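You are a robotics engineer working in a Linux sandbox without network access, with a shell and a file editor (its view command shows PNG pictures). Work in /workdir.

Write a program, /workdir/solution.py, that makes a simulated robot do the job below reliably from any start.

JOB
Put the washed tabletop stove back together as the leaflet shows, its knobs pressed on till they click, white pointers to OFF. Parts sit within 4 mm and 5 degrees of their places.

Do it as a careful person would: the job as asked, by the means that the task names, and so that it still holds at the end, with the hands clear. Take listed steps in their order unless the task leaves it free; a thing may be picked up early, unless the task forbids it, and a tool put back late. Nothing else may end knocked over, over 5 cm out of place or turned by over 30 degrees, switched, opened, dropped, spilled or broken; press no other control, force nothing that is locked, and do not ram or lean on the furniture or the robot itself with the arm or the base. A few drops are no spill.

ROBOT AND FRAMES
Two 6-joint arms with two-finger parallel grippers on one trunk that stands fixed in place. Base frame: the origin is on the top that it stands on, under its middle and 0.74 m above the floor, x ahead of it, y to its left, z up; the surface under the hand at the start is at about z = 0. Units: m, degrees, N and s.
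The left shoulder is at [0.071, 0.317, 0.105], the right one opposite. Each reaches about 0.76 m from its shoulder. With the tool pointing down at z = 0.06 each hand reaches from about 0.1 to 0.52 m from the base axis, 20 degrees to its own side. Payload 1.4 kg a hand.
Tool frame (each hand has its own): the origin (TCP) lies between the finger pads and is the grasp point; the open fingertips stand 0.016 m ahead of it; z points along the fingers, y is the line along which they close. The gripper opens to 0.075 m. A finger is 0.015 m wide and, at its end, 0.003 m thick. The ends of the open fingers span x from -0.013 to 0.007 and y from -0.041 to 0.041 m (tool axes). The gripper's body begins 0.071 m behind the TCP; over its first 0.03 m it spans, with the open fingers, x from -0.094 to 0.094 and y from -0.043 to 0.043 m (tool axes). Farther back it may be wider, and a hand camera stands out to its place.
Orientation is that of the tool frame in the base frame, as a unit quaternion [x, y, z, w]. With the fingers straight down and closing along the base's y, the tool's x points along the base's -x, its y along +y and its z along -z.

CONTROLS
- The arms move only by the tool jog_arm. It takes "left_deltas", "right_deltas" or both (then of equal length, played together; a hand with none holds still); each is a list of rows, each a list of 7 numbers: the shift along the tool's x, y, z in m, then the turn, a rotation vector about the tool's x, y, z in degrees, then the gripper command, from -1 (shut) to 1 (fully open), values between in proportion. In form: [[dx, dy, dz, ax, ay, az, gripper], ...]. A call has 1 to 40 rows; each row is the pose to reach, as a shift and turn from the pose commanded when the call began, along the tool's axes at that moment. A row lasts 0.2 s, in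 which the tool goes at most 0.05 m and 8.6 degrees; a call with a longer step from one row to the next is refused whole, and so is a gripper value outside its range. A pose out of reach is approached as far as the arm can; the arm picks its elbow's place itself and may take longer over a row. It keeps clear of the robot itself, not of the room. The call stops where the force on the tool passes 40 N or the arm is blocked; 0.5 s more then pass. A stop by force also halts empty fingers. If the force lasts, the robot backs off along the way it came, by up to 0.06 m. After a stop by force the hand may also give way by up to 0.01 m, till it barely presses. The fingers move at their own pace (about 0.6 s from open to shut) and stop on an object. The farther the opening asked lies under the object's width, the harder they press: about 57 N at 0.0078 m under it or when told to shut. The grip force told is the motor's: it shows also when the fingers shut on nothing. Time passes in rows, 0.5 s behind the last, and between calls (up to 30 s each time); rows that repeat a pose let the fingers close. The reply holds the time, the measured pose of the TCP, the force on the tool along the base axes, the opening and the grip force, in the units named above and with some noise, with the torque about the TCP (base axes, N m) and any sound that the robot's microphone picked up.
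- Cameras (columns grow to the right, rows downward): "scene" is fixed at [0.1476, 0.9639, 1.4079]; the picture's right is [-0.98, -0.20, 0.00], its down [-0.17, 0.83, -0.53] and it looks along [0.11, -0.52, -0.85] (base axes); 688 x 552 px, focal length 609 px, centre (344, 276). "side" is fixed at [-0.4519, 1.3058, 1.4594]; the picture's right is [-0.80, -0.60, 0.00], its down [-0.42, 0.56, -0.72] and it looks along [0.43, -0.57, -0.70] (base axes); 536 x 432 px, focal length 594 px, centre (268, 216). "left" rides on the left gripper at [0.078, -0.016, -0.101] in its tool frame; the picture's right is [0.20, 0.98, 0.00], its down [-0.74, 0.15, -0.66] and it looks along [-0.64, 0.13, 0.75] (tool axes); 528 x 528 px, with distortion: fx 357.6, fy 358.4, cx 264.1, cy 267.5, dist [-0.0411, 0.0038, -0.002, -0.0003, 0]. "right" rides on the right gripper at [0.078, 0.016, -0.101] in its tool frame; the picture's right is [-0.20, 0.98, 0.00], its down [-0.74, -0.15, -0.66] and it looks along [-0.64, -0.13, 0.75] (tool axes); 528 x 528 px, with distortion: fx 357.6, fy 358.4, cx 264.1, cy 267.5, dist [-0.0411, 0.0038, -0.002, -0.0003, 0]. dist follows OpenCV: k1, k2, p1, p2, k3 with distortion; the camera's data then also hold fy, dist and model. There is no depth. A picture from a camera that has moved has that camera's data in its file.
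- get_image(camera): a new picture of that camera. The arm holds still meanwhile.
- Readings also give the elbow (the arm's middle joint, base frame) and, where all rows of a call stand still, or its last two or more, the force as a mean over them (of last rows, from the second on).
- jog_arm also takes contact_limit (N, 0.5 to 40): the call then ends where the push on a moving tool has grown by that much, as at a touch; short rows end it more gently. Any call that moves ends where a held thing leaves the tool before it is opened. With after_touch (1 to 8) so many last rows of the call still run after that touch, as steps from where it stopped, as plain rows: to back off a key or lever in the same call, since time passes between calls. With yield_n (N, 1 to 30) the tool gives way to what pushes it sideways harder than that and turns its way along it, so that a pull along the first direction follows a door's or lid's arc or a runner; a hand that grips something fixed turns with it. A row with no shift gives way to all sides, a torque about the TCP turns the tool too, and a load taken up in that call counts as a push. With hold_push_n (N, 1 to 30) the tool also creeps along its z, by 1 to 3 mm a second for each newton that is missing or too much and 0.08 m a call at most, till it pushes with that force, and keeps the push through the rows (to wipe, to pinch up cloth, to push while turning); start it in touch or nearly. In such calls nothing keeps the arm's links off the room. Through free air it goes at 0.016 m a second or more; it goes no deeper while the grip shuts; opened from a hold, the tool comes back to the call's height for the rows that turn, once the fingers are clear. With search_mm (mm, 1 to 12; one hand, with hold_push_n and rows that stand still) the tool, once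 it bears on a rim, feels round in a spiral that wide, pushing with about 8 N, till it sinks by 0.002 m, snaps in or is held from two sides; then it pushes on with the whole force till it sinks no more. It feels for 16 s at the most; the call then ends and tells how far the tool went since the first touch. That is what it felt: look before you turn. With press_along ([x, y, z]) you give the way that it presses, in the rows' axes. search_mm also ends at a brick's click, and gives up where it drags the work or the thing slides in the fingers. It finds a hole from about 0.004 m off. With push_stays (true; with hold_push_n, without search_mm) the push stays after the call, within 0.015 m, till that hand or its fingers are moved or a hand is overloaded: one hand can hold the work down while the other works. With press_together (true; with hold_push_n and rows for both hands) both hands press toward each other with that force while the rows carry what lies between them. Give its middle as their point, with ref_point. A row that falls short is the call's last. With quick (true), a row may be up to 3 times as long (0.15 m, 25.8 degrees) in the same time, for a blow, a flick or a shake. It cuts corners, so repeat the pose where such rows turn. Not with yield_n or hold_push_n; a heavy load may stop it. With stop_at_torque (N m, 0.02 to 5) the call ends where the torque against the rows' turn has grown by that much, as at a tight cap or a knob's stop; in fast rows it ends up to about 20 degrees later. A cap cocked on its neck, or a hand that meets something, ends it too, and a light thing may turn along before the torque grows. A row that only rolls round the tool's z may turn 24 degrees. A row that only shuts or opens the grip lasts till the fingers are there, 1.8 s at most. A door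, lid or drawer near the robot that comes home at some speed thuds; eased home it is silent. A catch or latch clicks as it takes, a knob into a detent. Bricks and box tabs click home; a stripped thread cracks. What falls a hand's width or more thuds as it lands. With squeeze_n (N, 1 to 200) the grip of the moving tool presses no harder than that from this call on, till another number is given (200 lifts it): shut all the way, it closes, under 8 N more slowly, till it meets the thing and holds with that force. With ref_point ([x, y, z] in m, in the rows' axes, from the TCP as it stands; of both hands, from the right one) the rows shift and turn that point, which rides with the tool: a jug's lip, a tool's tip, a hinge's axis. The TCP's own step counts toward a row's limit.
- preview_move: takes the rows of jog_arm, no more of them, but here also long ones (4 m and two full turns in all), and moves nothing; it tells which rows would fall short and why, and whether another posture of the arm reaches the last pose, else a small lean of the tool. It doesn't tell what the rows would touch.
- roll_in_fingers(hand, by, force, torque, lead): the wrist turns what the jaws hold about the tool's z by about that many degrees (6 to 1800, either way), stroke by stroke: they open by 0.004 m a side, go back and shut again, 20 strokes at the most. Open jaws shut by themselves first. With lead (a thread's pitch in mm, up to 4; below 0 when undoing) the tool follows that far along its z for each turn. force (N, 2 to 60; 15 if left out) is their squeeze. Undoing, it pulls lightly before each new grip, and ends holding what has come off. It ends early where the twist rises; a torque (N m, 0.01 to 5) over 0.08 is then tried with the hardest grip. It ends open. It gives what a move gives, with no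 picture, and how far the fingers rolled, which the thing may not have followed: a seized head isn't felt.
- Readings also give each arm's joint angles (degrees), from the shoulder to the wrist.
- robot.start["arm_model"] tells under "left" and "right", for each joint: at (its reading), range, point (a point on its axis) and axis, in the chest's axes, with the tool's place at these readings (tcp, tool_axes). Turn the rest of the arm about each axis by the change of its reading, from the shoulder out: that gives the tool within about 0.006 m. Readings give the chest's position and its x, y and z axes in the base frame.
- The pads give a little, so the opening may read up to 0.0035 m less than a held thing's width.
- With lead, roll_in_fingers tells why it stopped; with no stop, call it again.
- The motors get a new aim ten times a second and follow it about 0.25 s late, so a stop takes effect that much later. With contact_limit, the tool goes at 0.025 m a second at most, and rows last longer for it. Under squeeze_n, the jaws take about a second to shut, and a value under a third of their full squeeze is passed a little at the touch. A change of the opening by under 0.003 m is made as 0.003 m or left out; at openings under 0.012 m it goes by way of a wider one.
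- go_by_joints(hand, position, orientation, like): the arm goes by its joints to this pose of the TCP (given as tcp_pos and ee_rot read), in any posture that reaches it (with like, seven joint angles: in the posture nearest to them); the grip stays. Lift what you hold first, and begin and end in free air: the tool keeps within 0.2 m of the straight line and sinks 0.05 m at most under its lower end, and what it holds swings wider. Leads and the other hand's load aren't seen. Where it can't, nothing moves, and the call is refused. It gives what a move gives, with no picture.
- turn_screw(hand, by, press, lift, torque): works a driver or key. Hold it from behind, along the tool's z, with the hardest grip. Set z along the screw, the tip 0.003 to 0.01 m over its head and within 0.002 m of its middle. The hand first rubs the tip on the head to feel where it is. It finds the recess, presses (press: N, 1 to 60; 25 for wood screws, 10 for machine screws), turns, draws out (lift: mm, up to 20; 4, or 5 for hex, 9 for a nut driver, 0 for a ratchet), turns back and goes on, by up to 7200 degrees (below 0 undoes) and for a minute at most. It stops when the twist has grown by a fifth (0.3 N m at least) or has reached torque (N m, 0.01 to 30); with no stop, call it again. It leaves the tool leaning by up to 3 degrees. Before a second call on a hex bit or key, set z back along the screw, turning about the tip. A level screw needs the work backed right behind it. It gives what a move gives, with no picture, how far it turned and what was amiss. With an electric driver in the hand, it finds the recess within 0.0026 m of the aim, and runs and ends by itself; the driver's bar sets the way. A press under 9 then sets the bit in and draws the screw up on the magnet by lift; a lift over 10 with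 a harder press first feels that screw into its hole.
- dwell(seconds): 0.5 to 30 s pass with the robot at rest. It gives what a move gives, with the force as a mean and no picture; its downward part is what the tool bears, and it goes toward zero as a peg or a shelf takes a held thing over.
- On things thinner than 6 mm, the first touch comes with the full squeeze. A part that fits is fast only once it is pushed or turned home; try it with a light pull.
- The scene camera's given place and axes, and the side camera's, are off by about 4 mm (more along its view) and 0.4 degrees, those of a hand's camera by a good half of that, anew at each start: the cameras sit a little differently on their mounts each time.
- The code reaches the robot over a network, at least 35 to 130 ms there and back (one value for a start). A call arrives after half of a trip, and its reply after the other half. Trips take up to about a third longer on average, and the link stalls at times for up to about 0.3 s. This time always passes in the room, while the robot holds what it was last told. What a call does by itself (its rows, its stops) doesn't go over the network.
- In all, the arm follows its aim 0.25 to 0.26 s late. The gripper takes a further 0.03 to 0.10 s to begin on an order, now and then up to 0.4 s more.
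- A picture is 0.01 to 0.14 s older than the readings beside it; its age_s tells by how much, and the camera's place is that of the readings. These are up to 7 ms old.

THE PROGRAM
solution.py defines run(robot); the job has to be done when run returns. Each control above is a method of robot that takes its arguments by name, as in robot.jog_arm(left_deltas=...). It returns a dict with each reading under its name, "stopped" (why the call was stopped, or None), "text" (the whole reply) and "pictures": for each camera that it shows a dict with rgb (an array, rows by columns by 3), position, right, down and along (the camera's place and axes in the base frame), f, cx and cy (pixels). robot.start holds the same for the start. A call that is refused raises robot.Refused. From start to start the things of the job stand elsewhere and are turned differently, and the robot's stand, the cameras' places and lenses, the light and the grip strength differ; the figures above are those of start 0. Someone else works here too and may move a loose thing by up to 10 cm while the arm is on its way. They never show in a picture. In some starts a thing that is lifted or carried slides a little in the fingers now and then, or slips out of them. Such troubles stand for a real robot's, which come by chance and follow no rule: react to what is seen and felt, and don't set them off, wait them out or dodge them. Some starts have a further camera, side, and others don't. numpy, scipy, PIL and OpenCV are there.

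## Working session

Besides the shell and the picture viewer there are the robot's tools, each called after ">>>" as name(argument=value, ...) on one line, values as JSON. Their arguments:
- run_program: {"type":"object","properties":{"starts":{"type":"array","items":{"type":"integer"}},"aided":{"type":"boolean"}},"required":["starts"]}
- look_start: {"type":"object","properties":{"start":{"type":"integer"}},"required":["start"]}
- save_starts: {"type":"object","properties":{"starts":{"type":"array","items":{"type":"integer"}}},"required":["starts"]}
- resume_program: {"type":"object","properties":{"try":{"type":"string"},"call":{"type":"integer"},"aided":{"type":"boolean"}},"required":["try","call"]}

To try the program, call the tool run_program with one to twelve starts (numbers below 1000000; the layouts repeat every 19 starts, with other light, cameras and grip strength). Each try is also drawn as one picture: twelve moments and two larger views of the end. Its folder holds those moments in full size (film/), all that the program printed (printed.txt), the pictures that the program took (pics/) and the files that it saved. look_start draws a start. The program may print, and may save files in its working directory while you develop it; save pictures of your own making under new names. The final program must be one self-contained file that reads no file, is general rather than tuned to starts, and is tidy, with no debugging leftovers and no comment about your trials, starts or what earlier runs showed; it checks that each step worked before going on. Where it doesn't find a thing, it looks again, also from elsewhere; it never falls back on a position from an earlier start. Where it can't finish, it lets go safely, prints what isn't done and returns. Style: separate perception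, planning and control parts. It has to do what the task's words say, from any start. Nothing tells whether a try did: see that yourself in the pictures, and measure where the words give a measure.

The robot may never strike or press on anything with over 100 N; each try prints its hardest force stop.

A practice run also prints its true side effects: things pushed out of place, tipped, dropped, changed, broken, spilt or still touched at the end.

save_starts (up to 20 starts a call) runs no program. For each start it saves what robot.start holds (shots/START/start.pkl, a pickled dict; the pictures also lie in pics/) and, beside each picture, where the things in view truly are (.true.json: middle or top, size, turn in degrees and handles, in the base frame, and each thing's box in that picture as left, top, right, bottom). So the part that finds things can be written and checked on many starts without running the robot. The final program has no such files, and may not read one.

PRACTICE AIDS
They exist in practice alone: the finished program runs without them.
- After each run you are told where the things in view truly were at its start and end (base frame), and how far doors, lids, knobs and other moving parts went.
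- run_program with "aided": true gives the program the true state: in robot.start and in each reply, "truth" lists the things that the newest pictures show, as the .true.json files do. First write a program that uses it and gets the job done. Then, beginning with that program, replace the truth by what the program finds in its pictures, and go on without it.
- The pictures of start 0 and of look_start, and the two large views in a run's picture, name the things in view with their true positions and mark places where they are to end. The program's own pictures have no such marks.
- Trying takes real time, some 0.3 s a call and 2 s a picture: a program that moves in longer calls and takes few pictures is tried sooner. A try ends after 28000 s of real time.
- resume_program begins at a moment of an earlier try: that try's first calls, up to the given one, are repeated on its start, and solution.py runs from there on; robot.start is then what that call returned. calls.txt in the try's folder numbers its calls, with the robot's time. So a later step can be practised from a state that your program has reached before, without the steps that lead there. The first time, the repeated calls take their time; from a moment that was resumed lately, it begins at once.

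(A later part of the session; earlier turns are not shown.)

>>> run_program(starts=[532,534,536,539,540,541,542,544,545,548,549,550], aided=true)

```text
start 532: the program ran to its end; ended at 458 s after 165 calls; force stops 0; side effects: none; picture: runs/033_start532/film.png
truly, at the start (base frame, m): green tabletop stove middle [0.32, 0.1, 0.04], turned -90.0 degrees; drip bowl middle [0.554, -0.3, 0.017], turned -91.0 degrees; large flame ring middle [0.47, 0.488, 0.019], turned -89.0 degrees; large flame cover middle [0.341, -0.281, 0.017], turned -92.0 degrees; pot support middle [0.342, 0.61, 0.033], turned -89.0 degrees; drip bowl middle [0.439, -0.482, 0.017], turned 80.0 degrees; small flame ring middle [0.559, 0.394, 0.019], turned 81.0 degrees; small flame cover middle [0.316, -0.391, 0.017], turned 162.0 degrees; pot support middle [0.346, 0.45, 0.033], turned -89.0 degrees; drip bowl middle [0.203, -0.478, 0.017], turned 87.0 degrees; medium flame ring middle [0.488, 0.378, 0.019], turned 156.0 degrees; medium flame cover middle [0.257, -0.288, 0.017], turned 9.0 degrees; pot support middle [0.536, 0.667, 0.031], turned -87.0 degrees; wind guard middle [0.388, -0.198, 0.048], turned -2.0 degrees; red stove knob middle [0.22, 0.461, 0.023], turned 124.0 degrees; red stove knob middle [0.147, 0.467, 0.013], turned -36.0 degrees
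truly, at the end (base frame, m): green tabletop stove middle [0.32, 0.1, 0.04], turned -90.0 degrees; drip bowl middle [0.554, -0.3, 0.017], turned -91.0 degrees; large flame ring middle [0.47, 0.488, 0.019], turned -89.0 degrees; pot support middle [0.342, 0.61, 0.033], turned -89.0 degrees; drip bowl middle [0.439, -0.482, 0.017], turned 80.0 degrees; small flame ring middle [0.559, 0.394, 0.019], turned 81.0 degrees; small flame cover middle [0.316, -0.391, 0.017], turned 162.0 degrees; pot support middle [0.346, 0.45, 0.033], turned -89.0 degrees; drip bowl middle [0.203, -0.478, 0.017], turned 87.0 degrees; medium flame ring middle [0.331, -0.045, 0.076], turned 59.0 degrees; medium flame cover middle [0.257, -0.288, 0.017], turned 9.0 degrees; pot support middle [0.536, 0.667, 0.031], turned -87.0 degrees; wind guard middle [0.388, -0.198, 0.048], turned -2.0 degrees; red stove knob middle [0.22, 0.461, 0.023], turned 124.0 degrees; red stove knob middle [0.147, 0.467, 0.013], turned -36.0 degrees; red stove knob middle [0.15, 0.407, 0.013], turned 146.0 degrees
64 SCENARIO medium flame ring [90]
84 FORCED topple 90 0.04 [520.3 340.8  73.2]
84 Setback: dropped
130 Setback: the left arm was held up: stopped in row 9 (left hand): the held thing left the tool; the commanded pose is now the measured one
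165 Not put on: drip bowl, drip bowl, drip bowl, large flame ring, small flame ring, large flame cover, small flame cover, medium flame cover, pot support, pot support, pot support, wind guard, knob, knob, knob.
165 cpu 95 clock 458.2

start 534: the program ran to its end; ended at 590 s after 229 calls; force stops 0; side effects: none; picture: runs/033_start534/film.png
truly, at the start (base frame, m): green tabletop stove middle [0.323, 0.001, 0.04], turned -85.0 degrees; drip bowl middle [0.538, -0.412, 0.017], turned -178.0 degrees; large flame ring middle [0.451, 0.317, 0.019], turned 100.0 degrees; large flame cover middle [0.355, -0.426, 0.017], turned -27.0 degrees; pot support middle [0.375, 0.512, 0.033], turned -153.0 degrees; drip bowl middle [0.486, -0.548, 0.017], turned 65.0 degrees; small flame ring middle [0.535, 0.37, 0.019], turned -111.0 degrees; small flame cover middle [0.266, -0.411, 0.017], turned -180.0 degrees; pot support middle [0.34, 0.34, 0.033], turned -90.0 degrees; drip bowl middle [0.277, -0.598, 0.017], turned 21.0 degrees; medium flame ring middle [0.555, 0.277, 0.019], turned 47.0 degrees; medium flame cover middle [0.255, -0.345, 0.017], turned -90.0 degrees; pot support middle [0.581, 0.48, 0.031], turned 102.0 degrees; wind guard middle [0.39, -0.281, 0.048], turned 0.0 degrees; red stove knob middle [0.145, 0.322, 0.013], turned -162.0 degrees; red stove knob middle [0.205, 0.518, 0.023], turned -160.0 degrees
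truly, at the end (base frame, m): green tabletop stove middle [0.323, 0.001, 0.04], turned -85.0 degrees; drip bowl middle [0.538, -0.412, 0.017], turned -178.0 degrees; large flame ring middle [0.451, 0.317, 0.019], turned 100.0 degrees; large flame cover middle [0.355, -0.426, 0.017], turned -27.0 degrees; pot support middle [0.375, 0.512, 0.033], turned -153.0 degrees; drip bowl middle [0.486, -0.548, 0.017], turned 65.0 degrees; small flame ring middle [0.333, 0.001, 0.076], turned -158.0 degrees; small flame cover middle [0.333, 0.001, 0.085], turned -104.0 degrees; pot support middle [0.34, 0.34, 0.033], turned -90.0 degrees; drip bowl middle [0.277, -0.598, 0.017], turned 21.0 degrees; medium flame ring middle [0.555, 0.277, 0.019], turned 47.0 degrees; medium flame cover middle [0.255, -0.345, 0.017], turned -90.0 degrees; pot support middle [0.581, 0.48, 0.031], turned 102.0 degrees; wind guard middle [0.39, -0.281, 0.048], turned 0.0 degrees; red stove knob middle [0.145, 0.322, 0.013], turned -162.0 degrees; red stove knob middle [0.205, 0.518, 0.023], turned -160.0 degrees
64 SCENARIO small flame cover [145, 130, 115]
96 Setback: the small flame cover isn't under the hand
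124 FORCED topple 115 0.09 [ 252.1 -459.6  123.8]
124 Setback: dropped
163 Setback: the small flame cover doesn't rest as it should
229 Not put on: drip bowl, drip bowl, drip bowl, large flame ring, medium flame ring, large flame cover, medium flame cover, pot support, pot support, pot support, wind guard, knob, knob, knob.
229 cpu 107 clock 589.9

start 536: the program ran to its end; ended at 499 s after 196 calls; force stops 0; side effects: none; picture: runs/033_start536/film.png
truly, at the start (base frame, m): green tabletop stove middle [0.317, 0.058, 0.04], turned -88.0 degrees; drip bowl middle [0.487, -0.345, 0.017], turned -76.0 degrees; large flame ring middle [0.464, 0.442, 0.019], turned -111.0 degrees; large flame cover middle [0.354, -0.3, 0.017], turned -90.0 degrees; pot support middle [0.34, 0.55, 0.033], turned -90.0 degrees; drip bowl middle [0.511, -0.514, 0.017], turned 2.0 degrees; small flame ring middle [0.557, 0.414, 0.019], turned 34.0 degrees; small flame cover middle [0.294, -0.35, 0.017], turned -90.0 degrees; pot support middle [0.34, 0.39, 0.033], turned -90.0 degrees; drip bowl middle [0.24, -0.476, 0.017], turned 123.0 degrees; medium flame ring middle [0.503, 0.313, 0.019], turned -34.0 degrees; medium flame cover middle [0.264, -0.28, 0.017], turned -90.0 degrees; pot support middle [0.529, 0.569, 0.033], turned -101.0 degrees; wind guard middle [0.399, -0.216, 0.048], turned 0.0 degrees; red stove knob middle [0.143, 0.486, 0.013], turned -137.0 degrees; red stove knob middle [0.244, 0.517, 0.023], turned 22.0 degrees
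truly, at the end (base frame, m): green tabletop stove middle [0.317, 0.058, 0.04], turned -88.0 degrees; drip bowl middle [0.487, -0.345, 0.017], turned -76.0 degrees; large flame ring middle [0.323, 0.203, 0.076], turned -149.0 degrees; large flame cover middle [0.324, 0.203, 0.085], turned -89.0 degrees; pot support middle [0.34, 0.55, 0.033], turned -90.0 degrees; drip bowl middle [0.511, -0.514, 0.017], turned 2.0 degrees; small flame ring middle [0.557, 0.414, 0.019], turned 34.0 degrees; small flame cover middle [0.294, -0.35, 0.017], turned -90.0 degrees; pot support middle [0.34, 0.39, 0.033], turned -90.0 degrees; drip bowl middle [0.24, -0.476, 0.017], turned 123.0 degrees; medium flame ring middle [0.503, 0.313, 0.019], turned -34.0 degrees; medium flame cover middle [0.264, -0.28, 0.017], turned -90.0 degrees; pot support middle [0.529, 0.569, 0.033], turned -101.0 degrees; wind guard middle [0.399, -0.216, 0.048], turned 0.0 degrees; red stove knob middle [0.143, 0.486, 0.013], turned -137.0 degrees; red stove knob middle [0.244, 0.517, 0.023], turned 23.0 degrees
76 SCENARIO large flame cover [145, 130, 115]
129 FORCED topple 115 0.09 [ 391.6 -322.1  132.7]
129 Setback: dropped
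166 Setback: the large flame cover doesn't rest as it should
196 Not put on: drip bowl, drip bowl, drip bowl, small flame ring, medium flame ring, small flame cover, medium flame cover, pot support, pot support, pot support, wind guard, knob, knob, knob.
196 cpu 89 clock 499.4

start 539: the program ran to its end; ended at 540 s after 208 calls; force stops 0; side effects: none; picture: runs/033_start539/film.png
truly, at the start (base frame, m): green tabletop stove middle [0.32, 0.1, 0.04], turned -90.0 degrees; drip bowl middle [0.553, -0.271, 0.017], turned -96.0 degrees; large flame ring middle [0.473, 0.477, 0.019], turned -90.0 degrees; large flame cover middle [0.336, -0.239, 0.017], turned -179.0 degrees; pot support middle [0.373, 0.639, 0.033], turned -5.0 degrees; drip bowl middle [0.516, -0.451, 0.017], turned -107.0 degrees; small flame ring middle [0.545, 0.4, 0.019], turned 82.0 degrees; small flame cover middle [0.28, -0.312, 0.017], turned -91.0 degrees; pot support middle [0.368, 0.418, 0.033], turned -87.0 degrees; drip bowl middle [0.238, -0.505, 0.015], turned -129.0 degrees; medium flame ring middle [0.473, 0.4, 0.019], turned -90.0 degrees; medium flame cover middle [0.354, -0.34, 0.017], turned -68.0 degrees; pot support middle [0.543, 0.608, 0.033], turned -69.0 degrees; wind guard middle [0.388, -0.18, 0.048], turned -1.0 degrees; red stove knob middle [0.226, 0.488, 0.023], turned -94.0 degrees; red stove knob middle [0.147, 0.494, 0.013], turned 97.0 degrees
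truly, at the end (base frame, m): green tabletop stove middle [0.32, 0.1, 0.04], turned -90.0 degrees; drip bowl middle [0.553, -0.271, 0.017], turned -96.0 degrees; large flame ring middle [0.473, 0.477, 0.019], turned -90.0 degrees; large flame cover middle [0.336, -0.239, 0.017], turned -179.0 degrees; pot support middle [0.373, 0.639, 0.033], turned -5.0 degrees; drip bowl middle [0.516, -0.451, 0.017], turned -107.0 degrees; small flame ring middle [0.545, 0.4, 0.019], turned 82.0 degrees; small flame cover middle [0.28, -0.312, 0.017], turned -91.0 degrees; pot support middle [0.368, 0.418, 0.033], turned -87.0 degrees; drip bowl middle [0.238, -0.505, 0.015], turned -129.0 degrees; medium flame ring middle [0.331, -0.046, 0.076], turned -164.0 degrees; medium flame cover middle [0.33, -0.046, 0.085], turned 166.0 degrees; pot support middle [0.543, 0.608, 0.033], turned -69.0 degrees; wind guard middle [0.388, -0.18, 0.048], turned -1.0 degrees; red stove knob middle [0.226, 0.488, 0.023], turned -94.0 degrees; red stove knob middle [0.161, 0.62, 0.013], turned 70.0 degrees
62 SCENARIO medium flame cover [145, 130, 115]
118 FORCED topple 115 0.09 [ 430.2 -330.9  127.8]
118 Setback: dropped
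156 Setback: the medium flame cover doesn't rest as it should
208 Not put on: drip bowl, drip bowl, drip bowl, large flame ring, small flame ring, large flame cover, small flame cover, pot support, pot support, pot support, wind guard, knob, knob, knob.
208 cpu 98 clock 539.7

start 540: the program ran to its end; ended at 539 s after 201 calls; force stops 0; side effects: none; picture: runs/033_start540/film.png
truly, at the start (base frame, m): green tabletop stove middle [0.316, 0.103, 0.04], turned -88.0 degrees; drip bowl middle [0.465, -0.37, 0.017], turned -90.0 degrees; large flame ring middle [0.465, 0.475, 0.019], turned -90.0 degrees; large flame cover middle [0.354, -0.255, 0.017], turned 9.0 degrees; pot support middle [0.333, 0.67, 0.033], turned 91.0 degrees; drip bowl middle [0.496, -0.518, 0.017], turned -174.0 degrees; small flame ring middle [0.554, 0.366, 0.019], turned -6.0 degrees; small flame cover middle [0.265, -0.333, 0.017], turned -135.0 degrees; pot support middle [0.34, 0.44, 0.033], turned -90.0 degrees; drip bowl middle [0.222, -0.459, 0.017], turned 20.0 degrees; medium flame ring middle [0.575, 0.475, 0.017], turned -110.0 degrees; medium flame cover middle [0.259, -0.264, 0.017], turned -89.0 degrees; pot support middle [0.54, 0.644, 0.032], turned -60.0 degrees; wind guard middle [0.393, -0.199, 0.048], turned 1.0 degrees; red stove knob middle [0.181, 0.578, 0.019], turned -36.0 degrees; red stove knob middle [0.137, 0.515, 0.013], turned -124.0 degrees
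truly, at the end (base frame, m): green tabletop stove middle [0.316, 0.103, 0.04], turned -88.0 degrees; drip bowl middle [0.465, -0.37, 0.017], turned -90.0 degrees; large flame ring middle [0.465, 0.475, 0.019], turned -90.0 degrees; large flame cover middle [0.354, -0.255, 0.017], turned 9.0 degrees; pot support middle [0.333, 0.67, 0.033], turned 91.0 degrees; drip bowl middle [0.496, -0.518, 0.017], turned -174.0 degrees; small flame ring middle [0.554, 0.366, 0.019], turned -6.0 degrees; small flame cover middle [0.265, -0.333, 0.017], turned -135.0 degrees; pot support middle [0.34, 0.44, 0.033], turned -90.0 degrees; drip bowl middle [0.222, -0.459, 0.017], turned 20.0 degrees; medium flame ring middle [0.575, 0.475, 0.017], turned -110.0 degrees; medium flame cover middle [0.259, -0.264, 0.017], turned -89.0 degrees; pot support middle [0.54, 0.644, 0.032], turned -60.0 degrees; wind guard middle [0.393, -0.199, 0.048], turned 1.0 degrees; red stove knob middle [0.226, 0.245, 0.071], turned -89.0 degrees; red stove knob middle [0.231, 0.1, 0.071], turned -89.0 degrees
70 SCENARIO knob [150, 130]
116 FORCED none
201 Not put on: drip bowl, drip bowl, drip bowl, large flame ring, small flame ring, medium flame ring, large flame cover, small flame cover, medium flame cover, pot support, pot support, pot support, wind guard.
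201 cpu 129 clock 538.6

start 541: the program ran to its end; ended at 452 s after 169 calls; force stops 0; side effects: none; picture: runs/033_start541/film.png
truly, at the start (base frame, m): green tabletop stove middle [0.27, 0.05, 0.04], turned -90.0 degrees; drip bowl middle [0.486, -0.31, 0.017], turned 140.0 degrees; large flame ring middle [0.491, 0.318, 0.019], turned 29.0 degrees; large flame cover middle [0.336, -0.291, 0.017], turned -116.0 degrees; pot support middle [0.237, 0.584, 0.033], turned 135.0 degrees; drip bowl middle [0.407, -0.542, 0.016], turned -143.0 degrees; small flame ring middle [0.531, 0.415, 0.015], turned 89.0 degrees; small flame cover middle [0.243, -0.355, 0.017], turned -89.0 degrees; pot support middle [0.274, 0.357, 0.033], turned 87.0 degrees; drip bowl middle [0.218, -0.476, 0.017], turned -149.0 degrees; medium flame ring middle [0.397, 0.436, 0.019], turned -55.0 degrees; medium flame cover middle [0.212, -0.285, 0.017], turned -89.0 degrees; pot support middle [0.485, 0.601, 0.031], turned -16.0 degrees; wind guard middle [0.346, -0.219, 0.048], turned 1.0 degrees; red stove knob middle [0.113, 0.519, 0.013], turned -83.0 degrees; red stove knob middle [0.115, 0.444, 0.013], turned -65.0 degrees
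truly, at the end (base frame, m): green tabletop stove middle [0.27, 0.05, 0.04], turned -90.0 degrees; drip bowl middle [0.486, -0.31, 0.017], turned 140.0 degrees; large flame ring middle [0.491, 0.318, 0.019], turned 29.0 degrees; large flame cover middle [0.336, -0.291, 0.017], turned -116.0 degrees; pot support middle [0.237, 0.584, 0.033], turned 135.0 degrees; drip bowl middle [0.407, -0.542, 0.016], turned -143.0 degrees; small flame ring middle [0.531, 0.415, 0.015], turned 89.0 degrees; small flame cover middle [0.243, -0.355, 0.017], turned -89.0 degrees; pot support middle [0.274, 0.357, 0.033], turned 87.0 degrees; drip bowl middle [0.218, -0.476, 0.017], turned -149.0 degrees; medium flame ring middle [0.397, 0.436, 0.019], turned -55.0 degrees; medium flame cover middle [0.212, -0.285, 0.017], turned -89.0 degrees; pot support middle [0.485, 0.601, 0.031], turned -16.0 degrees; wind guard middle [0.346, -0.219, 0.048], turned 1.0 degrees; red stove knob middle [0.185, 0.05, 0.071], turned -90.0 degrees; red stove knob middle [0.185, 0.195, 0.071], turned -88.0 degrees
70 SCENARIO knob [90]
82 FORCED none
169 Not put on: drip bowl, drip bowl, drip bowl, large flame ring, small flame ring, medium flame ring, large flame cover, small flame cover, medium flame cover, pot support, pot support, pot support, wind guard.
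169 cpu 93 clock 452.1

start 542: the program ran to its end; ended at 241 s after 95 calls; force stops 0; side effects: none; picture: runs/033_start542/film.png
truly, at the start (base frame, m): green tabletop stove middle [0.313, 0.097, 0.04], turned -89.0 degrees; drip bowl middle [0.523, -0.266, 0.017], turned -1.0 degrees; large flame ring middle [0.499, 0.516, 0.019], turned 17.0 degrees; large flame cover middle [0.352, -0.278, 0.017], turned -90.0 degrees; pot support middle [0.34, 0.6, 0.033], turned -90.0 degrees; drip bowl middle [0.533, -0.445, 0.017], turned 58.0 degrees; small flame ring middle [0.58, 0.499, 0.015], turned -130.0 degrees; small flame cover middle [0.292, -0.328, 0.017], turned -90.0 degrees; pot support middle [0.34, 0.44, 0.033], turned -90.0 degrees; drip bowl middle [0.351, -0.473, 0.017], turned -139.0 degrees; medium flame ring middle [0.464, 0.389, 0.019], turned -116.0 degrees; pot support middle [0.512, 0.664, 0.033], turned 177.0 degrees; wind guard middle [0.396, -0.194, 0.048], turned 0.0 degrees; red stove knob middle [0.167, 0.51, 0.013], turned 64.0 degrees; red stove knob middle [0.136, 0.454, 0.013], turned -68.0 degrees; red stove knob middle [0.239, 0.6, 0.023], turned -85.0 degrees
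truly, at the end (base frame, m): green tabletop stove middle [0.313, 0.097, 0.04], turned -89.0 degrees; drip bowl middle [0.523, -0.266, 0.017], turned -1.0 degrees; large flame ring middle [0.499, 0.516, 0.019], turned 17.0 degrees; large flame cover middle [0.352, -0.278, 0.017], turned -90.0 degrees; pot support middle [0.34, 0.6, 0.033], turned -90.0 degrees; drip bowl middle [0.533, -0.445, 0.017], turned 58.0 degrees; small flame ring middle [0.58, 0.499, 0.015], turned -130.0 degrees; small flame cover middle [0.292, -0.328, 0.017], turned -90.0 degrees; pot support middle [0.34, 0.44, 0.033], turned -90.0 degrees; drip bowl middle [0.351, -0.473, 0.017], turned -139.0 degrees; medium flame ring middle [0.327, -0.049, 0.076], turned -168.0 degrees; pot support middle [0.512, 0.664, 0.033], turned 177.0 degrees; wind guard middle [0.396, -0.194, 0.048], turned 0.0 degrees; red stove knob middle [0.167, 0.51, 0.013], turned 64.0 degrees; red stove knob middle [0.136, 0.454, 0.013], turned -68.0 degrees; red stove knob middle [0.239, 0.6, 0.023], turned -85.0 degrees
62 SCENARIO medium flame ring [145, 130]
76 FORCED none
95 Not put on: drip bowl, drip bowl, drip bowl, large flame ring, small flame ring, large flame cover, small flame cover, medium flame cover, pot support, pot support, pot support, wind guard, knob, knob, knob.
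95 cpu 40 clock 240.7

start 544: the program ran to its end; ended at 538 s after 199 calls; force stops 0; side effects: none; picture: runs/033_start544/film.png
truly, at the start (base frame, m): green tabletop stove middle [0.259, 0.042, 0.04], turned -92.0 degrees; drip bowl middle [0.52, -0.344, 0.017], turned -2.0 degrees; large flame ring middle [0.409, 0.395, 0.019], turned -2.0 degrees; large flame cover middle [0.296, -0.284, 0.017], turned 0.0 degrees; pot support middle [0.319, 0.538, 0.033], turned -73.0 degrees; drip bowl middle [0.406, -0.552, 0.017], turned 15.0 degrees; small flame ring middle [0.531, 0.404, 0.015], turned 109.0 degrees; small flame cover middle [0.235, -0.365, 0.017], turned -90.0 degrees; pot support middle [0.291, 0.384, 0.033], turned -92.0 degrees; drip bowl middle [0.19, -0.527, 0.017], turned -118.0 degrees; medium flame ring middle [0.464, 0.317, 0.019], turned -165.0 degrees; medium flame cover middle [0.205, -0.295, 0.017], turned -90.0 degrees; pot support middle [0.496, 0.572, 0.033], turned -151.0 degrees; wind guard middle [0.34, -0.231, 0.048], turned 0.0 degrees; red stove knob middle [0.165, 0.498, 0.023], turned -108.0 degrees; red stove knob middle [0.163, 0.417, 0.023], turned 168.0 degrees
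truly, at the end (base frame, m): green tabletop stove middle [0.259, 0.042, 0.04], turned -92.0 degrees; drip bowl middle [0.52, -0.344, 0.017], turned -2.0 degrees; large flame ring middle [0.409, 0.395, 0.019], turned -2.0 degrees; large flame cover middle [0.296, -0.284, 0.017], turned 0.0 degrees; pot support middle [0.319, 0.538, 0.033], turned -73.0 degrees; drip bowl middle [0.406, -0.552, 0.017], turned 15.0 degrees; small flame ring middle [0.531, 0.404, 0.015], turned 109.0 degrees; small flame cover middle [0.235, -0.365, 0.017], turned -90.0 degrees; pot support middle [0.291, 0.384, 0.033], turned -92.0 degrees; drip bowl middle [0.19, -0.527, 0.017], turned -118.0 degrees; medium flame ring middle [0.464, 0.317, 0.019], turned -165.0 degrees; medium flame cover middle [0.205, -0.295, 0.017], turned -90.0 degrees; pot support middle [0.496, 0.572, 0.033], turned -151.0 degrees; wind guard middle [0.34, -0.231, 0.048], turned 0.0 degrees; red stove knob middle [0.169, -0.1, 0.071], turned -93.0 degrees; red stove knob middle [0.174, 0.045, 0.071], turned -92.0 degrees
70 SCENARIO knob [90]
94 FORCED topple 90 0.12 [198.5 531.5 146.1]
94 Setback: dropped
199 Not put on: drip bowl, drip bowl, drip bowl, large flame ring, small flame ring, medium flame ring, large flame cover, small flame cover, medium flame cover, pot support, pot support, pot support, wind guard.
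199 cpu 94 clock 538.3

start 545: the program ran to its end; ended at 482 s after 184 calls; force stops 0; side effects: none; picture: runs/033_start545/film.png
truly, at the start (base frame, m): green tabletop stove middle [0.336, 0.139, 0.04], turned -91.0 degrees; drip bowl middle [0.499, -0.23, 0.017], turned -164.0 degrees; large flame ring middle [0.467, 0.536, 0.019], turned -91.0 degrees; large flame cover middle [0.338, -0.224, 0.017], turned -91.0 degrees; pot support middle [0.346, 0.694, 0.033], turned -97.0 degrees; drip bowl middle [0.523, -0.43, 0.017], turned -80.0 degrees; small flame ring middle [0.581, 0.563, 0.016], turned -115.0 degrees; small flame cover middle [0.194, -0.369, 0.017], turned -86.0 degrees; pot support middle [0.358, 0.516, 0.033], turned 98.0 degrees; drip bowl middle [0.311, -0.428, 0.017], turned -131.0 degrees; medium flame ring middle [0.523, 0.411, 0.016], turned 73.0 degrees; medium flame cover middle [0.317, -0.302, 0.017], turned -147.0 degrees; pot support middle [0.493, 0.661, 0.033], turned -91.0 degrees; wind guard middle [0.384, -0.14, 0.048], turned -1.0 degrees; red stove knob middle [0.144, 0.474, 0.013], turned -110.0 degrees; red stove knob middle [0.16, 0.583, 0.013], turned 89.0 degrees
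truly, at the end (base frame, m): green tabletop stove middle [0.336, 0.139, 0.04], turned -91.0 degrees; drip bowl middle [0.499, -0.23, 0.017], turned -164.0 degrees; large flame ring middle [0.348, 0.283, 0.076], turned -73.0 degrees; large flame cover middle [0.348, 0.283, 0.085], turned 120.0 degrees; pot support middle [0.346, 0.694, 0.033], turned -97.0 degrees; drip bowl middle [0.523, -0.43, 0.017], turned -80.0 degrees; small flame ring middle [0.581, 0.563, 0.016], turned -115.0 degrees; small flame cover middle [0.194, -0.369, 0.017], turned -86.0 degrees; pot support middle [0.358, 0.516, 0.033], turned 98.0 degrees; drip bowl middle [0.311, -0.428, 0.017], turned -131.0 degrees; medium flame ring middle [0.523, 0.411, 0.016], turned 73.0 degrees; medium flame cover middle [0.32, -0.304, 0.017], turned -142.0 degrees; pot support middle [0.493, 0.661, 0.033], turned -91.0 degrees; wind guard middle [0.384, -0.14, 0.048], turned -1.0 degrees; red stove knob middle [0.144, 0.474, 0.013], turned -110.0 degrees; red stove knob middle [0.16, 0.583, 0.013], turned 89.0 degrees
70 SCENARIO large flame cover [145, 130, 115]
121 FORCED topple 115 0.09 [ 311.1 -216.4  132.3]
121 Setback: dropped
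157 Setback: the large flame cover doesn't rest as it should
184 Not put on: drip bowl, drip bowl, drip bowl, small flame ring, medium flame ring, small flame cover, medium flame cover, pot support, pot support, pot support, wind guard, knob, knob, knob.
184 cpu 107 clock 481.8

start 548: the program ran to its end; ended at 431 s after 162 calls; force stops 0; side effects: none; picture: runs/033_start548/film.png
truly, at the start (base frame, m): green tabletop stove middle [0.335, 0.045, 0.04], turned -91.0 degrees; drip bowl middle [0.501, -0.332, 0.017], turned -166.0 degrees; large flame ring middle [0.465, 0.425, 0.019], turned -90.0 degrees; large flame cover middle [0.349, -0.332, 0.017], turned -88.0 degrees; pot support middle [0.334, 0.583, 0.033], turned -64.0 degrees; drip bowl middle [0.534, -0.54, 0.017], turned -4.0 degrees; small flame ring middle [0.548, 0.431, 0.019], turned -54.0 degrees; small flame cover middle [0.291, -0.383, 0.017], turned -88.0 degrees; pot support middle [0.34, 0.39, 0.033], turned -90.0 degrees; drip bowl middle [0.226, -0.537, 0.017], turned -32.0 degrees; medium flame ring middle [0.519, 0.312, 0.019], turned -127.0 degrees; medium flame cover middle [0.259, -0.314, 0.017], turned -88.0 degrees; pot support middle [0.523, 0.59, 0.033], turned -126.0 degrees; wind guard middle [0.392, -0.246, 0.048], turned 2.0 degrees; red stove knob middle [0.202, 0.542, 0.023], turned -42.0 degrees; red stove knob middle [0.151, 0.416, 0.013], turned 178.0 degrees
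truly, at the end (base frame, m): green tabletop stove middle [0.335, 0.045, 0.04], turned -91.0 degrees; drip bowl middle [0.501, -0.332, 0.017], turned -166.0 degrees; large flame ring middle [0.465, 0.425, 0.019], turned -90.0 degrees; large flame cover middle [0.349, -0.332, 0.017], turned -88.0 degrees; pot support middle [0.334, 0.583, 0.033], turned -64.0 degrees; drip bowl middle [0.534, -0.54, 0.017], turned -4.0 degrees; small flame ring middle [0.548, 0.431, 0.019], turned -54.0 degrees; small flame cover middle [0.291, -0.383, 0.017], turned -88.0 degrees; pot support middle [0.34, 0.39, 0.033], turned -90.0 degrees; drip bowl middle [0.226, -0.537, 0.017], turned -32.0 degrees; medium flame ring middle [0.519, 0.312, 0.019], turned -127.0 degrees; medium flame cover middle [0.259, -0.314, 0.017], turned -88.0 degrees; pot support middle [0.523, 0.59, 0.033], turned -126.0 degrees; wind guard middle [0.392, -0.246, 0.048], turned 2.0 degrees; red stove knob middle [0.25, 0.047, 0.071], turned -91.0 degrees; red stove knob middle [0.247, -0.098, 0.071], turned -92.0 degrees
60 SCENARIO knob [150, 130]
78 FORCED none
162 Not put on: drip bowl, drip bowl, drip bowl, large flame ring, small flame ring, medium flame ring, large flame cover, small flame cover, medium flame cover, pot support, pot support, pot support, wind guard.
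162 cpu 67 clock 431.2

start 549: the program ran to its end; ended at 621 s after 201 calls; force stops 0; side effects: none; picture: runs/033_start549/film.png
truly, at the start (base frame, m): green tabletop stove middle [0.263, 0.051, 0.04], turned -87.0 degrees; drip bowl middle [0.427, -0.365, 0.017], turned 45.0 degrees; large flame ring middle [0.499, 0.459, 0.019], turned -50.0 degrees; large flame cover middle [0.333, -0.516, 0.017], turned 48.0 degrees; pot support middle [0.292, 0.558, 0.033], turned -86.0 degrees; drip bowl middle [0.497, -0.529, 0.017], turned 107.0 degrees; small flame ring middle [0.516, 0.341, 0.019], turned 100.0 degrees; small flame cover middle [0.239, -0.381, 0.017], turned -89.0 degrees; pot support middle [0.303, 0.399, 0.033], turned -86.0 degrees; drip bowl middle [0.184, -0.499, 0.017], turned -33.0 degrees; medium flame ring middle [0.405, 0.451, 0.019], turned -4.0 degrees; medium flame cover middle [0.207, -0.312, 0.017], turned -89.0 degrees; pot support middle [0.507, 0.612, 0.031], turned -174.0 degrees; wind guard middle [0.341, -0.245, 0.048], turned 1.0 degrees; red stove knob middle [0.159, 0.602, 0.023], turned -6.0 degrees; red stove knob middle [0.104, 0.486, 0.013], turned -89.0 degrees
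truly, at the end (base frame, m): green tabletop stove middle [0.263, 0.051, 0.04], turned -87.0 degrees; drip bowl middle [0.427, -0.365, 0.017], turned 45.0 degrees; large flame ring middle [0.499, 0.459, 0.019], turned -50.0 degrees; large flame cover middle [0.333, -0.516, 0.017], turned 48.0 degrees; pot support middle [0.292, 0.558, 0.033], turned -86.0 degrees; drip bowl middle [0.497, -0.529, 0.017], turned 107.0 degrees; small flame ring middle [0.516, 0.341, 0.019], turned 100.0 degrees; small flame cover middle [0.239, -0.381, 0.017], turned -89.0 degrees; pot support middle [0.303, 0.399, 0.033], turned -86.0 degrees; drip bowl middle [0.184, -0.499, 0.017], turned -33.0 degrees; medium flame ring middle [0.405, 0.451, 0.019], turned -4.0 degrees; medium flame cover middle [0.207, -0.312, 0.017], turned -89.0 degrees; pot support middle [0.507, 0.612, 0.031], turned -174.0 degrees; wind guard middle [0.341, -0.245, 0.048], turned 1.0 degrees; red stove knob middle [0.171, 0.191, 0.071], turned -88.0 degrees; red stove knob middle [0.185, -0.098, 0.071], turned -88.0 degrees
64 SCENARIO knob [90]
92 FORCED topple 90 0.09 [134.8 605.5 116.1]
92 Setback: dropped
201 Not put on: drip bowl, drip bowl, drip bowl, large flame ring, small flame ring, medium flame ring, large flame cover, small flame cover, medium flame cover, pot support, pot support, pot support, wind guard.
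201 cpu 145 clock 620.8

start 550: the program ran to its end; ended at 579 s after 211 calls; force stops 0; side effects: none; picture: runs/033_start550/film.png
truly, at the start (base frame, m): green tabletop stove middle [0.327, 0.0, 0.04], turned -88.0 degrees; drip bowl middle [0.485, -0.381, 0.017], turned -141.0 degrees; large flame ring middle [0.465, 0.375, 0.019], turned -90.0 degrees; large flame cover middle [0.268, -0.393, 0.017], turned 55.0 degrees; pot support middle [0.34, 0.5, 0.033], turned -90.0 degrees; drip bowl middle [0.496, -0.568, 0.017], turned -161.0 degrees; small flame ring middle [0.558, 0.306, 0.019], turned -104.0 degrees; small flame cover middle [0.34, -0.594, 0.017], turned 74.0 degrees; pot support middle [0.349, 0.352, 0.033], turned 175.0 degrees; drip bowl middle [0.206, -0.6, 0.017], turned -31.0 degrees; medium flame ring middle [0.465, 0.298, 0.019], turned -90.0 degrees; medium flame cover middle [0.342, -0.487, 0.017], turned 67.0 degrees; pot support middle [0.551, 0.525, 0.033], turned 152.0 degrees; wind guard middle [0.34, -0.29, 0.048], turned 4.0 degrees; red stove knob middle [0.175, 0.537, 0.018], turned -150.0 degrees; red stove knob middle [0.178, 0.437, 0.019], turned 105.0 degrees
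truly, at the end (base frame, m): green tabletop stove middle [0.327, 0.0, 0.04], turned -88.0 degrees; drip bowl middle [0.485, -0.381, 0.017], turned -141.0 degrees; large flame ring middle [0.465, 0.375, 0.019], turned -90.0 degrees; large flame cover middle [0.268, -0.393, 0.017], turned 55.0 degrees; pot support middle [0.34, 0.5, 0.033], turned -90.0 degrees; drip bowl middle [0.496, -0.568, 0.017], turned -161.0 degrees; small flame ring middle [0.558, 0.306, 0.019], turned -104.0 degrees; small flame cover middle [0.34, -0.594, 0.017], turned 74.0 degrees; pot support middle [0.349, 0.352, 0.033], turned 175.0 degrees; drip bowl middle [0.206, -0.6, 0.017], turned -31.0 degrees; medium flame ring middle [0.465, 0.298, 0.019], turned -90.0 degrees; medium flame cover middle [0.342, -0.487, 0.017], turned 67.0 degrees; pot support middle [0.551, 0.525, 0.033], turned 152.0 degrees; wind guard middle [0.34, -0.29, 0.048], turned 4.0 degrees; red stove knob middle [0.236, 0.142, 0.071], turned -88.0 degrees; red stove knob middle [0.248, -0.148, 0.071], turned -87.0 degrees
58 SCENARIO knob [90]
71 Setback: the left arm was held up: out of reach
211 Not put on: drip bowl, drip bowl, drip bowl, large flame ring, small flame ring, medium flame ring, large flame cover, small flame cover, medium flame cover, pot support, pot support, pot support, wind guard.
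211 cpu 100 clock 578.8
```

```bash
cd /workdir; cat t2.txt; for s in 532 534 536 539 544 545 549; do echo == $s; grep -A60 "FORCED" runs/033_start$s/dev.txt | grep -v "seat\|down\|width\|reach" | cut -c1-150 | head -22; done
```

```text
21
[[ 0.    0.79  0.77 59.39  0.3 ]
 [ 0.    0.79  0.76 73.29  0.12]
 [ 0.    0.8   0.77 56.24  0.09]
 [ 0.    0.78  0.73 73.71  0.37]
 [ 0.    0.83  0.78 73.34  0.41]
 [ 0.    0.79  0.7  56.95  0.56]
 [ 0.    0.74  0.58 62.25  0.49]
 [ 0.    0.68  0.51 65.3   0.14]]
0.7776521610582392
== 532
 84 FORCED topple 90 0.04 [520.3 340.8  73.2]
 84 Setback: dropped
 89    stance medium flame ring 0.84 [488.2 327.7  24.  -89.3 -15.1  14.4] 90
 89    stance medium flame ring 0.84 [488.2 327.7  24.  -89.3 -15.1  14.4] 90
 91    stance medium flame ring 0.82 [488.2 327.1  24.4 -89.3 -15.5  14.8] 90
 91    stance medium flame ring 0.82 [488.2 327.1  24.4 -89.3 -15.5  14.8] 90
 93    under 0.83 [ 1.9  1.1  1.8  0.3  0.  -0. ]
 93  > medium flame ring 0 left stop cost 9.4 lean 24 
103    hold 0.83 [-0.  -0.6  0.3  0.1 -0.1 -0. ]
106    hold 0.93 [ 0.1  1.7 -0.6  0.1 -0.  -0. ]
119    rests 0.93 [-0.4  1.7 -0.9 -0.3 -0.   0.1]
121    under 0.92 [-0.1  2.3  0.5 -0.1 -0.1  0. ]
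121  > medium flame ring 0 left final cost 2.0 lean 16 
130   STOP 130 stopped in row 9 (left hand): the held thing left the tool; the commanded pose is now the measured one
130 Setback: the left arm was held up: stopped in row 9 (left hand): the held thing left the tool; the commanded pose is now the measured one
136    stance medium flame ring 0.91 [ 248.9  172.2   56.7   -0.2   -1.9 -128.6] 2
136    stance medium flame ring 0.91 [ 248.9  172.2   56.7   -0.2   -1.9 -128.6] 2
138    under 0.91 [-0.8 -0.7  0.3 -1.7  1.   0. ]
138  > medium flame ring 0 left final cost 2.0 lean 16 
146    hold 0.92 [ 0.4  0.2 -0.4 -0.2  0.6  0. ]
148    hold 0.94 [-0.3 -0.1  0.2  0.1  0.   0. ]
161    rests 0.93 [-0.9  0.   0.8 -0.7  0.1  0.1]
== 534
124 FORCED topple 115 0.09 [ 252.1 -459.6  123.8]
124 Setback: dropped
129    stance small flame cover 0.91 [ 227.8 -457.4   24.7  179.9    3.5   -0. ] 180
131    stance small flame cover 0.91 [ 226.9 -458.3   25.1  180.     0.9    0. ] 180
133    under 0.73 [ 1.4 -0.4  0.5 -0.  -0.1 -0. ]
133  > small flame cover 0 right stop cost 41.5 lean 45 
143    hold 0.7 [ 0.6  0.  -0.1  0.2  0.   0. ]
146    hold 0.79 [-0.8 -0.5  1.   0.2  0.1 -0. ]
159    rests 0.11 [ 1.2 -0.6  0.  -0.   0.2 -0. ]
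161    rests 0.08 [-2.  -2.4 -1.5 -0.8  0.9 -0. ]
163    rests 0.06 [-0.9 -0.8 -0.8 -0.3  0.7 -0. ]
163 Setback: the small flame cover doesn't rest as it should
165    stance small flame cover 0.88 [274.  -82.5  76.3 -68.6  70.3 -70.2] 90
165    stance small flame cover 0.88 [274.  -82.5  76.3 -68.6  70.3 -70.2] 90
167    under 0.78 [ 0.5  0.2 -0.4 -0.3  0.2  0. ]
167  > small flame cover 0 right stop cost 11.0 lean 0 
177    hold 0.65 [ 0.3  0.7 -1.  -0.1 -0.6  0. ]
179    hold 0.56 [ 0.2  0.1 -0.6  0.2 -0.2  0. ]
192    rests 0.87 [ 1.8  6.3  2.   0.2  0.  -0. ]
194    stance small flame cover 0.78 [ 404.3 -378.4    9.9   -0.    -0.     0.1] 0
196    under 0.77 [0.1 0.6 0.2 0.1 0.2 0. ]
196  > small flame cover 0 right final cost 0.8 lean 16 
== 536
129 FORCED topple 115 0.09 [ 391.6 -322.1  132.7]
129 Setback: dropped
133    stance large flame cover 0.82 [ 373.8 -349.4   25.7 -179.9    1.1   -0.1] 180
135    stance large flame cover 0.85 [ 373.2 -350.6   26.2 -179.9    3.1    0. ] 180
137    under 0.66 [ 0.8 -1.8  0.8  0.3 -0.   0. ]
137  > large flame cover 0 right stop cost 40.0 lean 45 
147    hold 0.86 [ 0.9  0.2 -0.4  0.2  0.3 -0. ]
150    hold 0.82 [ 0.4  0.9 -0.4  0.1 -0.3 -0. ]
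162    rests 0.12 [-0.8 -0.8 -0.2  0.  -0.3 -0.1]
164    rests 0.14 [-1.4  0.9 -1.4 -1.6 -1.5  0. ]
166    rests 0.13 [-0.2 -0.6 -0.4  0.8  0.2 -0. ]
166 Setback: the large flame cover doesn't rest as it should
168    stance large flame cover 0.78 [239.3 -26.5  55.9  -0.3  -0.7   0.8] 1
168    stance large flame cover 0.78 [239.3 -26.5  55.9  -0.3  -0.7   0.8] 1
171    under 0.85 [-0.5 -0.4 -0.1  0.3  0.5 -0. ]
171  > large flame cover 0 left final cost 2.1 lean 8 
179    hold 0.84 [ 0.1 -0.3  0.1  0.  -0.2 -0. ]
181    hold 0.89 [-0.2  0.1 -0.4 -0.2 -0.1  0. ]
193    rests 0.9 [ 0.5 -0.4 -0.2  0.1  0.4  0. ]
193    inspect
195    rests 0.9 [ 0.5 -0.  -0.1 -0.2  0.1 -0.1]
196 Not put on: drip bowl, drip bowl, drip bowl, small flame ring, medium flame ring, small flame cover, medium flame cover, pot support, pot support,
== 539
118 FORCED topple 115 0.09 [ 430.2 -330.9  127.8]
118 Setback: dropped
123    stance medium flame cover 0.92 [ 404.1 -379.7   26.2  179.9    2.7    0.1] 180
125    stance medium flame cover 0.9 [ 403.6 -381.3   27.2  180.    -1.1    0.2] 180
127    under 0.79 [ 0.6 -1.2  1.1 -0.  -0.1  0. ]
127  > medium flame cover 0 right stop cost 43.3 lean 45 
135    hold 0.84 [ 0.6  0.6 -0.6 -0.2  0.1 -0. ]
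138    hold 0.82 [-0.6 -1.1  1.9 -0.2 -0.4  0. ]
151    rests 0.29 [ 0.1  0.6  0.1  0.2 -0.2 -0. ]
154    rests 0.2 [-0.1  0.6 -0.4 -0.2  0.1  0. ]
156    rests 0.32 [-0.8 -2.7  1.2 -3.3  5.4  0. ]
156 Setback: the medium flame cover doesn't rest as it should
158    stance medium flame cover 0.88 [265.8  22.7  80.9 -60.5  81.4 -81.2] 90
158    stance medium flame cover 0.88 [265.7  22.7  80.9 -60.6  81.4 -81.2] 90
160    under 0.79 [-1.2  1.1  0.6  0.  -0.2 -0. ]
160  > medium flame cover 0 left stop cost 10.0 lean 0 
168    hold 0.69 [-0.  -0.1 -1.  -0.3 -0.3 -0. ]
170    hold 0.7 [ 0.5 -0.6 -1.3  0.1  0.2 -0. ]
181    rests 0.79 [-0.7  3.2 -0.3  0.1 -0.  -0.1]
184    under 0.88 [ 0.6  2.9  0.2  0.2 -0.1  0. ]
184  > medium flame cover 0 right final cost 1.8 lean 8 
192    hold 0.91 [-1.   0.8 -0.3  0.3  0.2 -0. ]
== 544
 94 FORCED topple 90 0.12 [198.5 531.5 146.1]
 94 Setback: dropped
 99    stance knob 0.87 [ 193.4  529.7   10.     0.     0.2 -154.5] 0
101    stance knob 0.88 [ 192.2  530.3   10.4    0.1    0.2 -154.1] 0
103    under 0.87 [-1.4  1.2  0.2  0.2 -0.7 -0.2]
103  > knob 2 left final cost 1.6 lean 0 
111    hold 0.85 [ 1.   0.4  0.2  0.4 -0.2 -0.3]
114    hold 0.9 [ 0.6 -0.2  0.5  0.3 -0.5  0.6]
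124    press None snap
129    rests 0.87 [ 1.1  1.  -0.3  0.2  0.4 -0.8]
131    stance knob 0.84 [ 163.2  419.1   10.4   -0.     0.2 -101. ] 0
133    under 0.84 [ 0.1  0.4  0.6 -0.4  0.  -0.7]
133  > knob 1 left final cost 0.8 lean 0 
141    hold 0.86 [ 0.3  0.5  0.5  0.5 -0.1  0.4]
144    hold 0.88 [ 0.5 -0.1  0.2  0.3 -0.2  0.3]
154    press None snap
159    rests 0.86 [ 1.   0.6  0.3  0.2  0.5 -1.1]
162    stance knob 0.81 [ 82.5 534.6   2.    0.2   0.    3. ] 0
164    under 0.86 [ 1.5  0.2 -0.1 -0.4 -0.6 -0.5]
164  > knob 0 left final cost 0.3 lean 0 
172    hold 0.76 [-1.1 -0.   0.2  0.5  0.7  0.1]
175    hold 0.87 [ 0.1  0.3 -0.1 -0.1 -0.1  0.9]
== 545
121 FORCED topple 115 0.09 [ 311.1 -216.4  132.3]
121 Setback: dropped
125    stance large flame cover 0.69 [ 273.8 -281.9   32.   172.7  -14.7   27.2] 162
125    stance large flame cover 0.69 [ 273.8 -281.9   32.   172.7  -14.7   27.2] 162
127    stance large flame cover 0.74 [ 274.2 -283.3   31.1  170.8    7.8   23.7] 163
127    stance large flame cover 0.74 [ 274.2 -283.3   31.1  170.8    7.8   23.7] 163
129    under 0.79 [ 0.  -0.9 -2.2 -1.6  0.7  0. ]
129  > large flame cover 0 right stop cost 32.6 lean 23 
137    hold 0.74 [ 0.1 -0.1  0.8 -0.3  0.  -0. ]
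140    hold 0.8 [ 2.1 -0.1  1.   0.6  0.1 -0.6]
155    rests 0.82 [10.7  1.1 -0.3  0.1  0.1 -0.1]
157    rests 0.62 [ 8.8 -0.4  1.8  1.2 -3.   0.1]
157 Setback: the large flame cover doesn't rest as it should
159    stance large flame cover 0.72 [254.2  60.8  55.8   0.1  -0.1   0.5] 0
159    stance large flame cover 0.72 [254.2  60.8  55.8   0.1  -0.1   0.5] 0
161    under 0.82 [-0.2 -0.8 -0.4 -0.2 -0.1 -0. ]
161  > large flame cover 0 left final cost 2.0 lean 0 
169    hold 0.87 [ 0.2 -0.3 -0.2 -0.6 -0.4  0. ]
171    hold 0.88 [-0.  -0.   0.4  0.3  0.4 -0. ]
181    rests 0.86 [-1.2  0.1 -1.1  0.1  0.4 -0. ]
181    inspect
183    rests 0.87 [-1.3 -1.  -0.3 -0.4 -0.  -0. ]
== 549
 92 FORCED topple 90 0.09 [134.8 605.5 116.1]
 92 Setback: dropped
 97    stance knob 0.81 [138.8 601.1  10.7 -52.7  -8.9 160.5] 37
 97    stance knob 0.81 [138.8 601.1  10.7 -52.7  -8.9 160.5] 37
 99    stance knob 0.86 [104.9 488.3   3.1   0.1  -0.1  -1.6] 0
101    under 0.85 [-0.1  1.  -0.7 -0.4  0.9  0.3]
101  > knob 2 left final cost 1.9 lean 0 
115    hold 0.86 [-0.4  0.3  0.   0.3  0.2 -0.1]
119    hold 0.86 [-0.1  0.2  0.2  0.3 -0.3  0.3]
129    press None snap
134    rests 0.83 [ 0.8  0.7 -1.2  0.   0.9 -1.8]
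136    stance knob 0.85 [ 164.6  405.1   10.9    0.1    0.1 -148.9] 0
138    under 0.83 [-0.3 -0.5  0.5 -0.7 -0.3 -1. ]
138  > knob 1 left final cost 1.7 lean 0 
146    hold 0.71 [-0.3 -1.  -0.3 -0.9  0.2 -1.3]
149    hold 0.74 [ 0.2  0.6  0.1  0.3 -0.  -0.6]
159    press None snap
164    rests 0.82 [ 0.5  0.3  0.3 -0.8  0.   1. ]
166    stance knob 0.81 [137.3 601.2  10.6 -53.   -8.9 160.2] 37
166    stance knob 0.81 [137.3 601.2  10.6 -53.   -8.9 160.2] 37
168    under 0.78 [-0.6 -0.7 -0.5 -0.8 -0.5 -0.3]
168  > knob 0 left final cost 2.6 lean 29 
```

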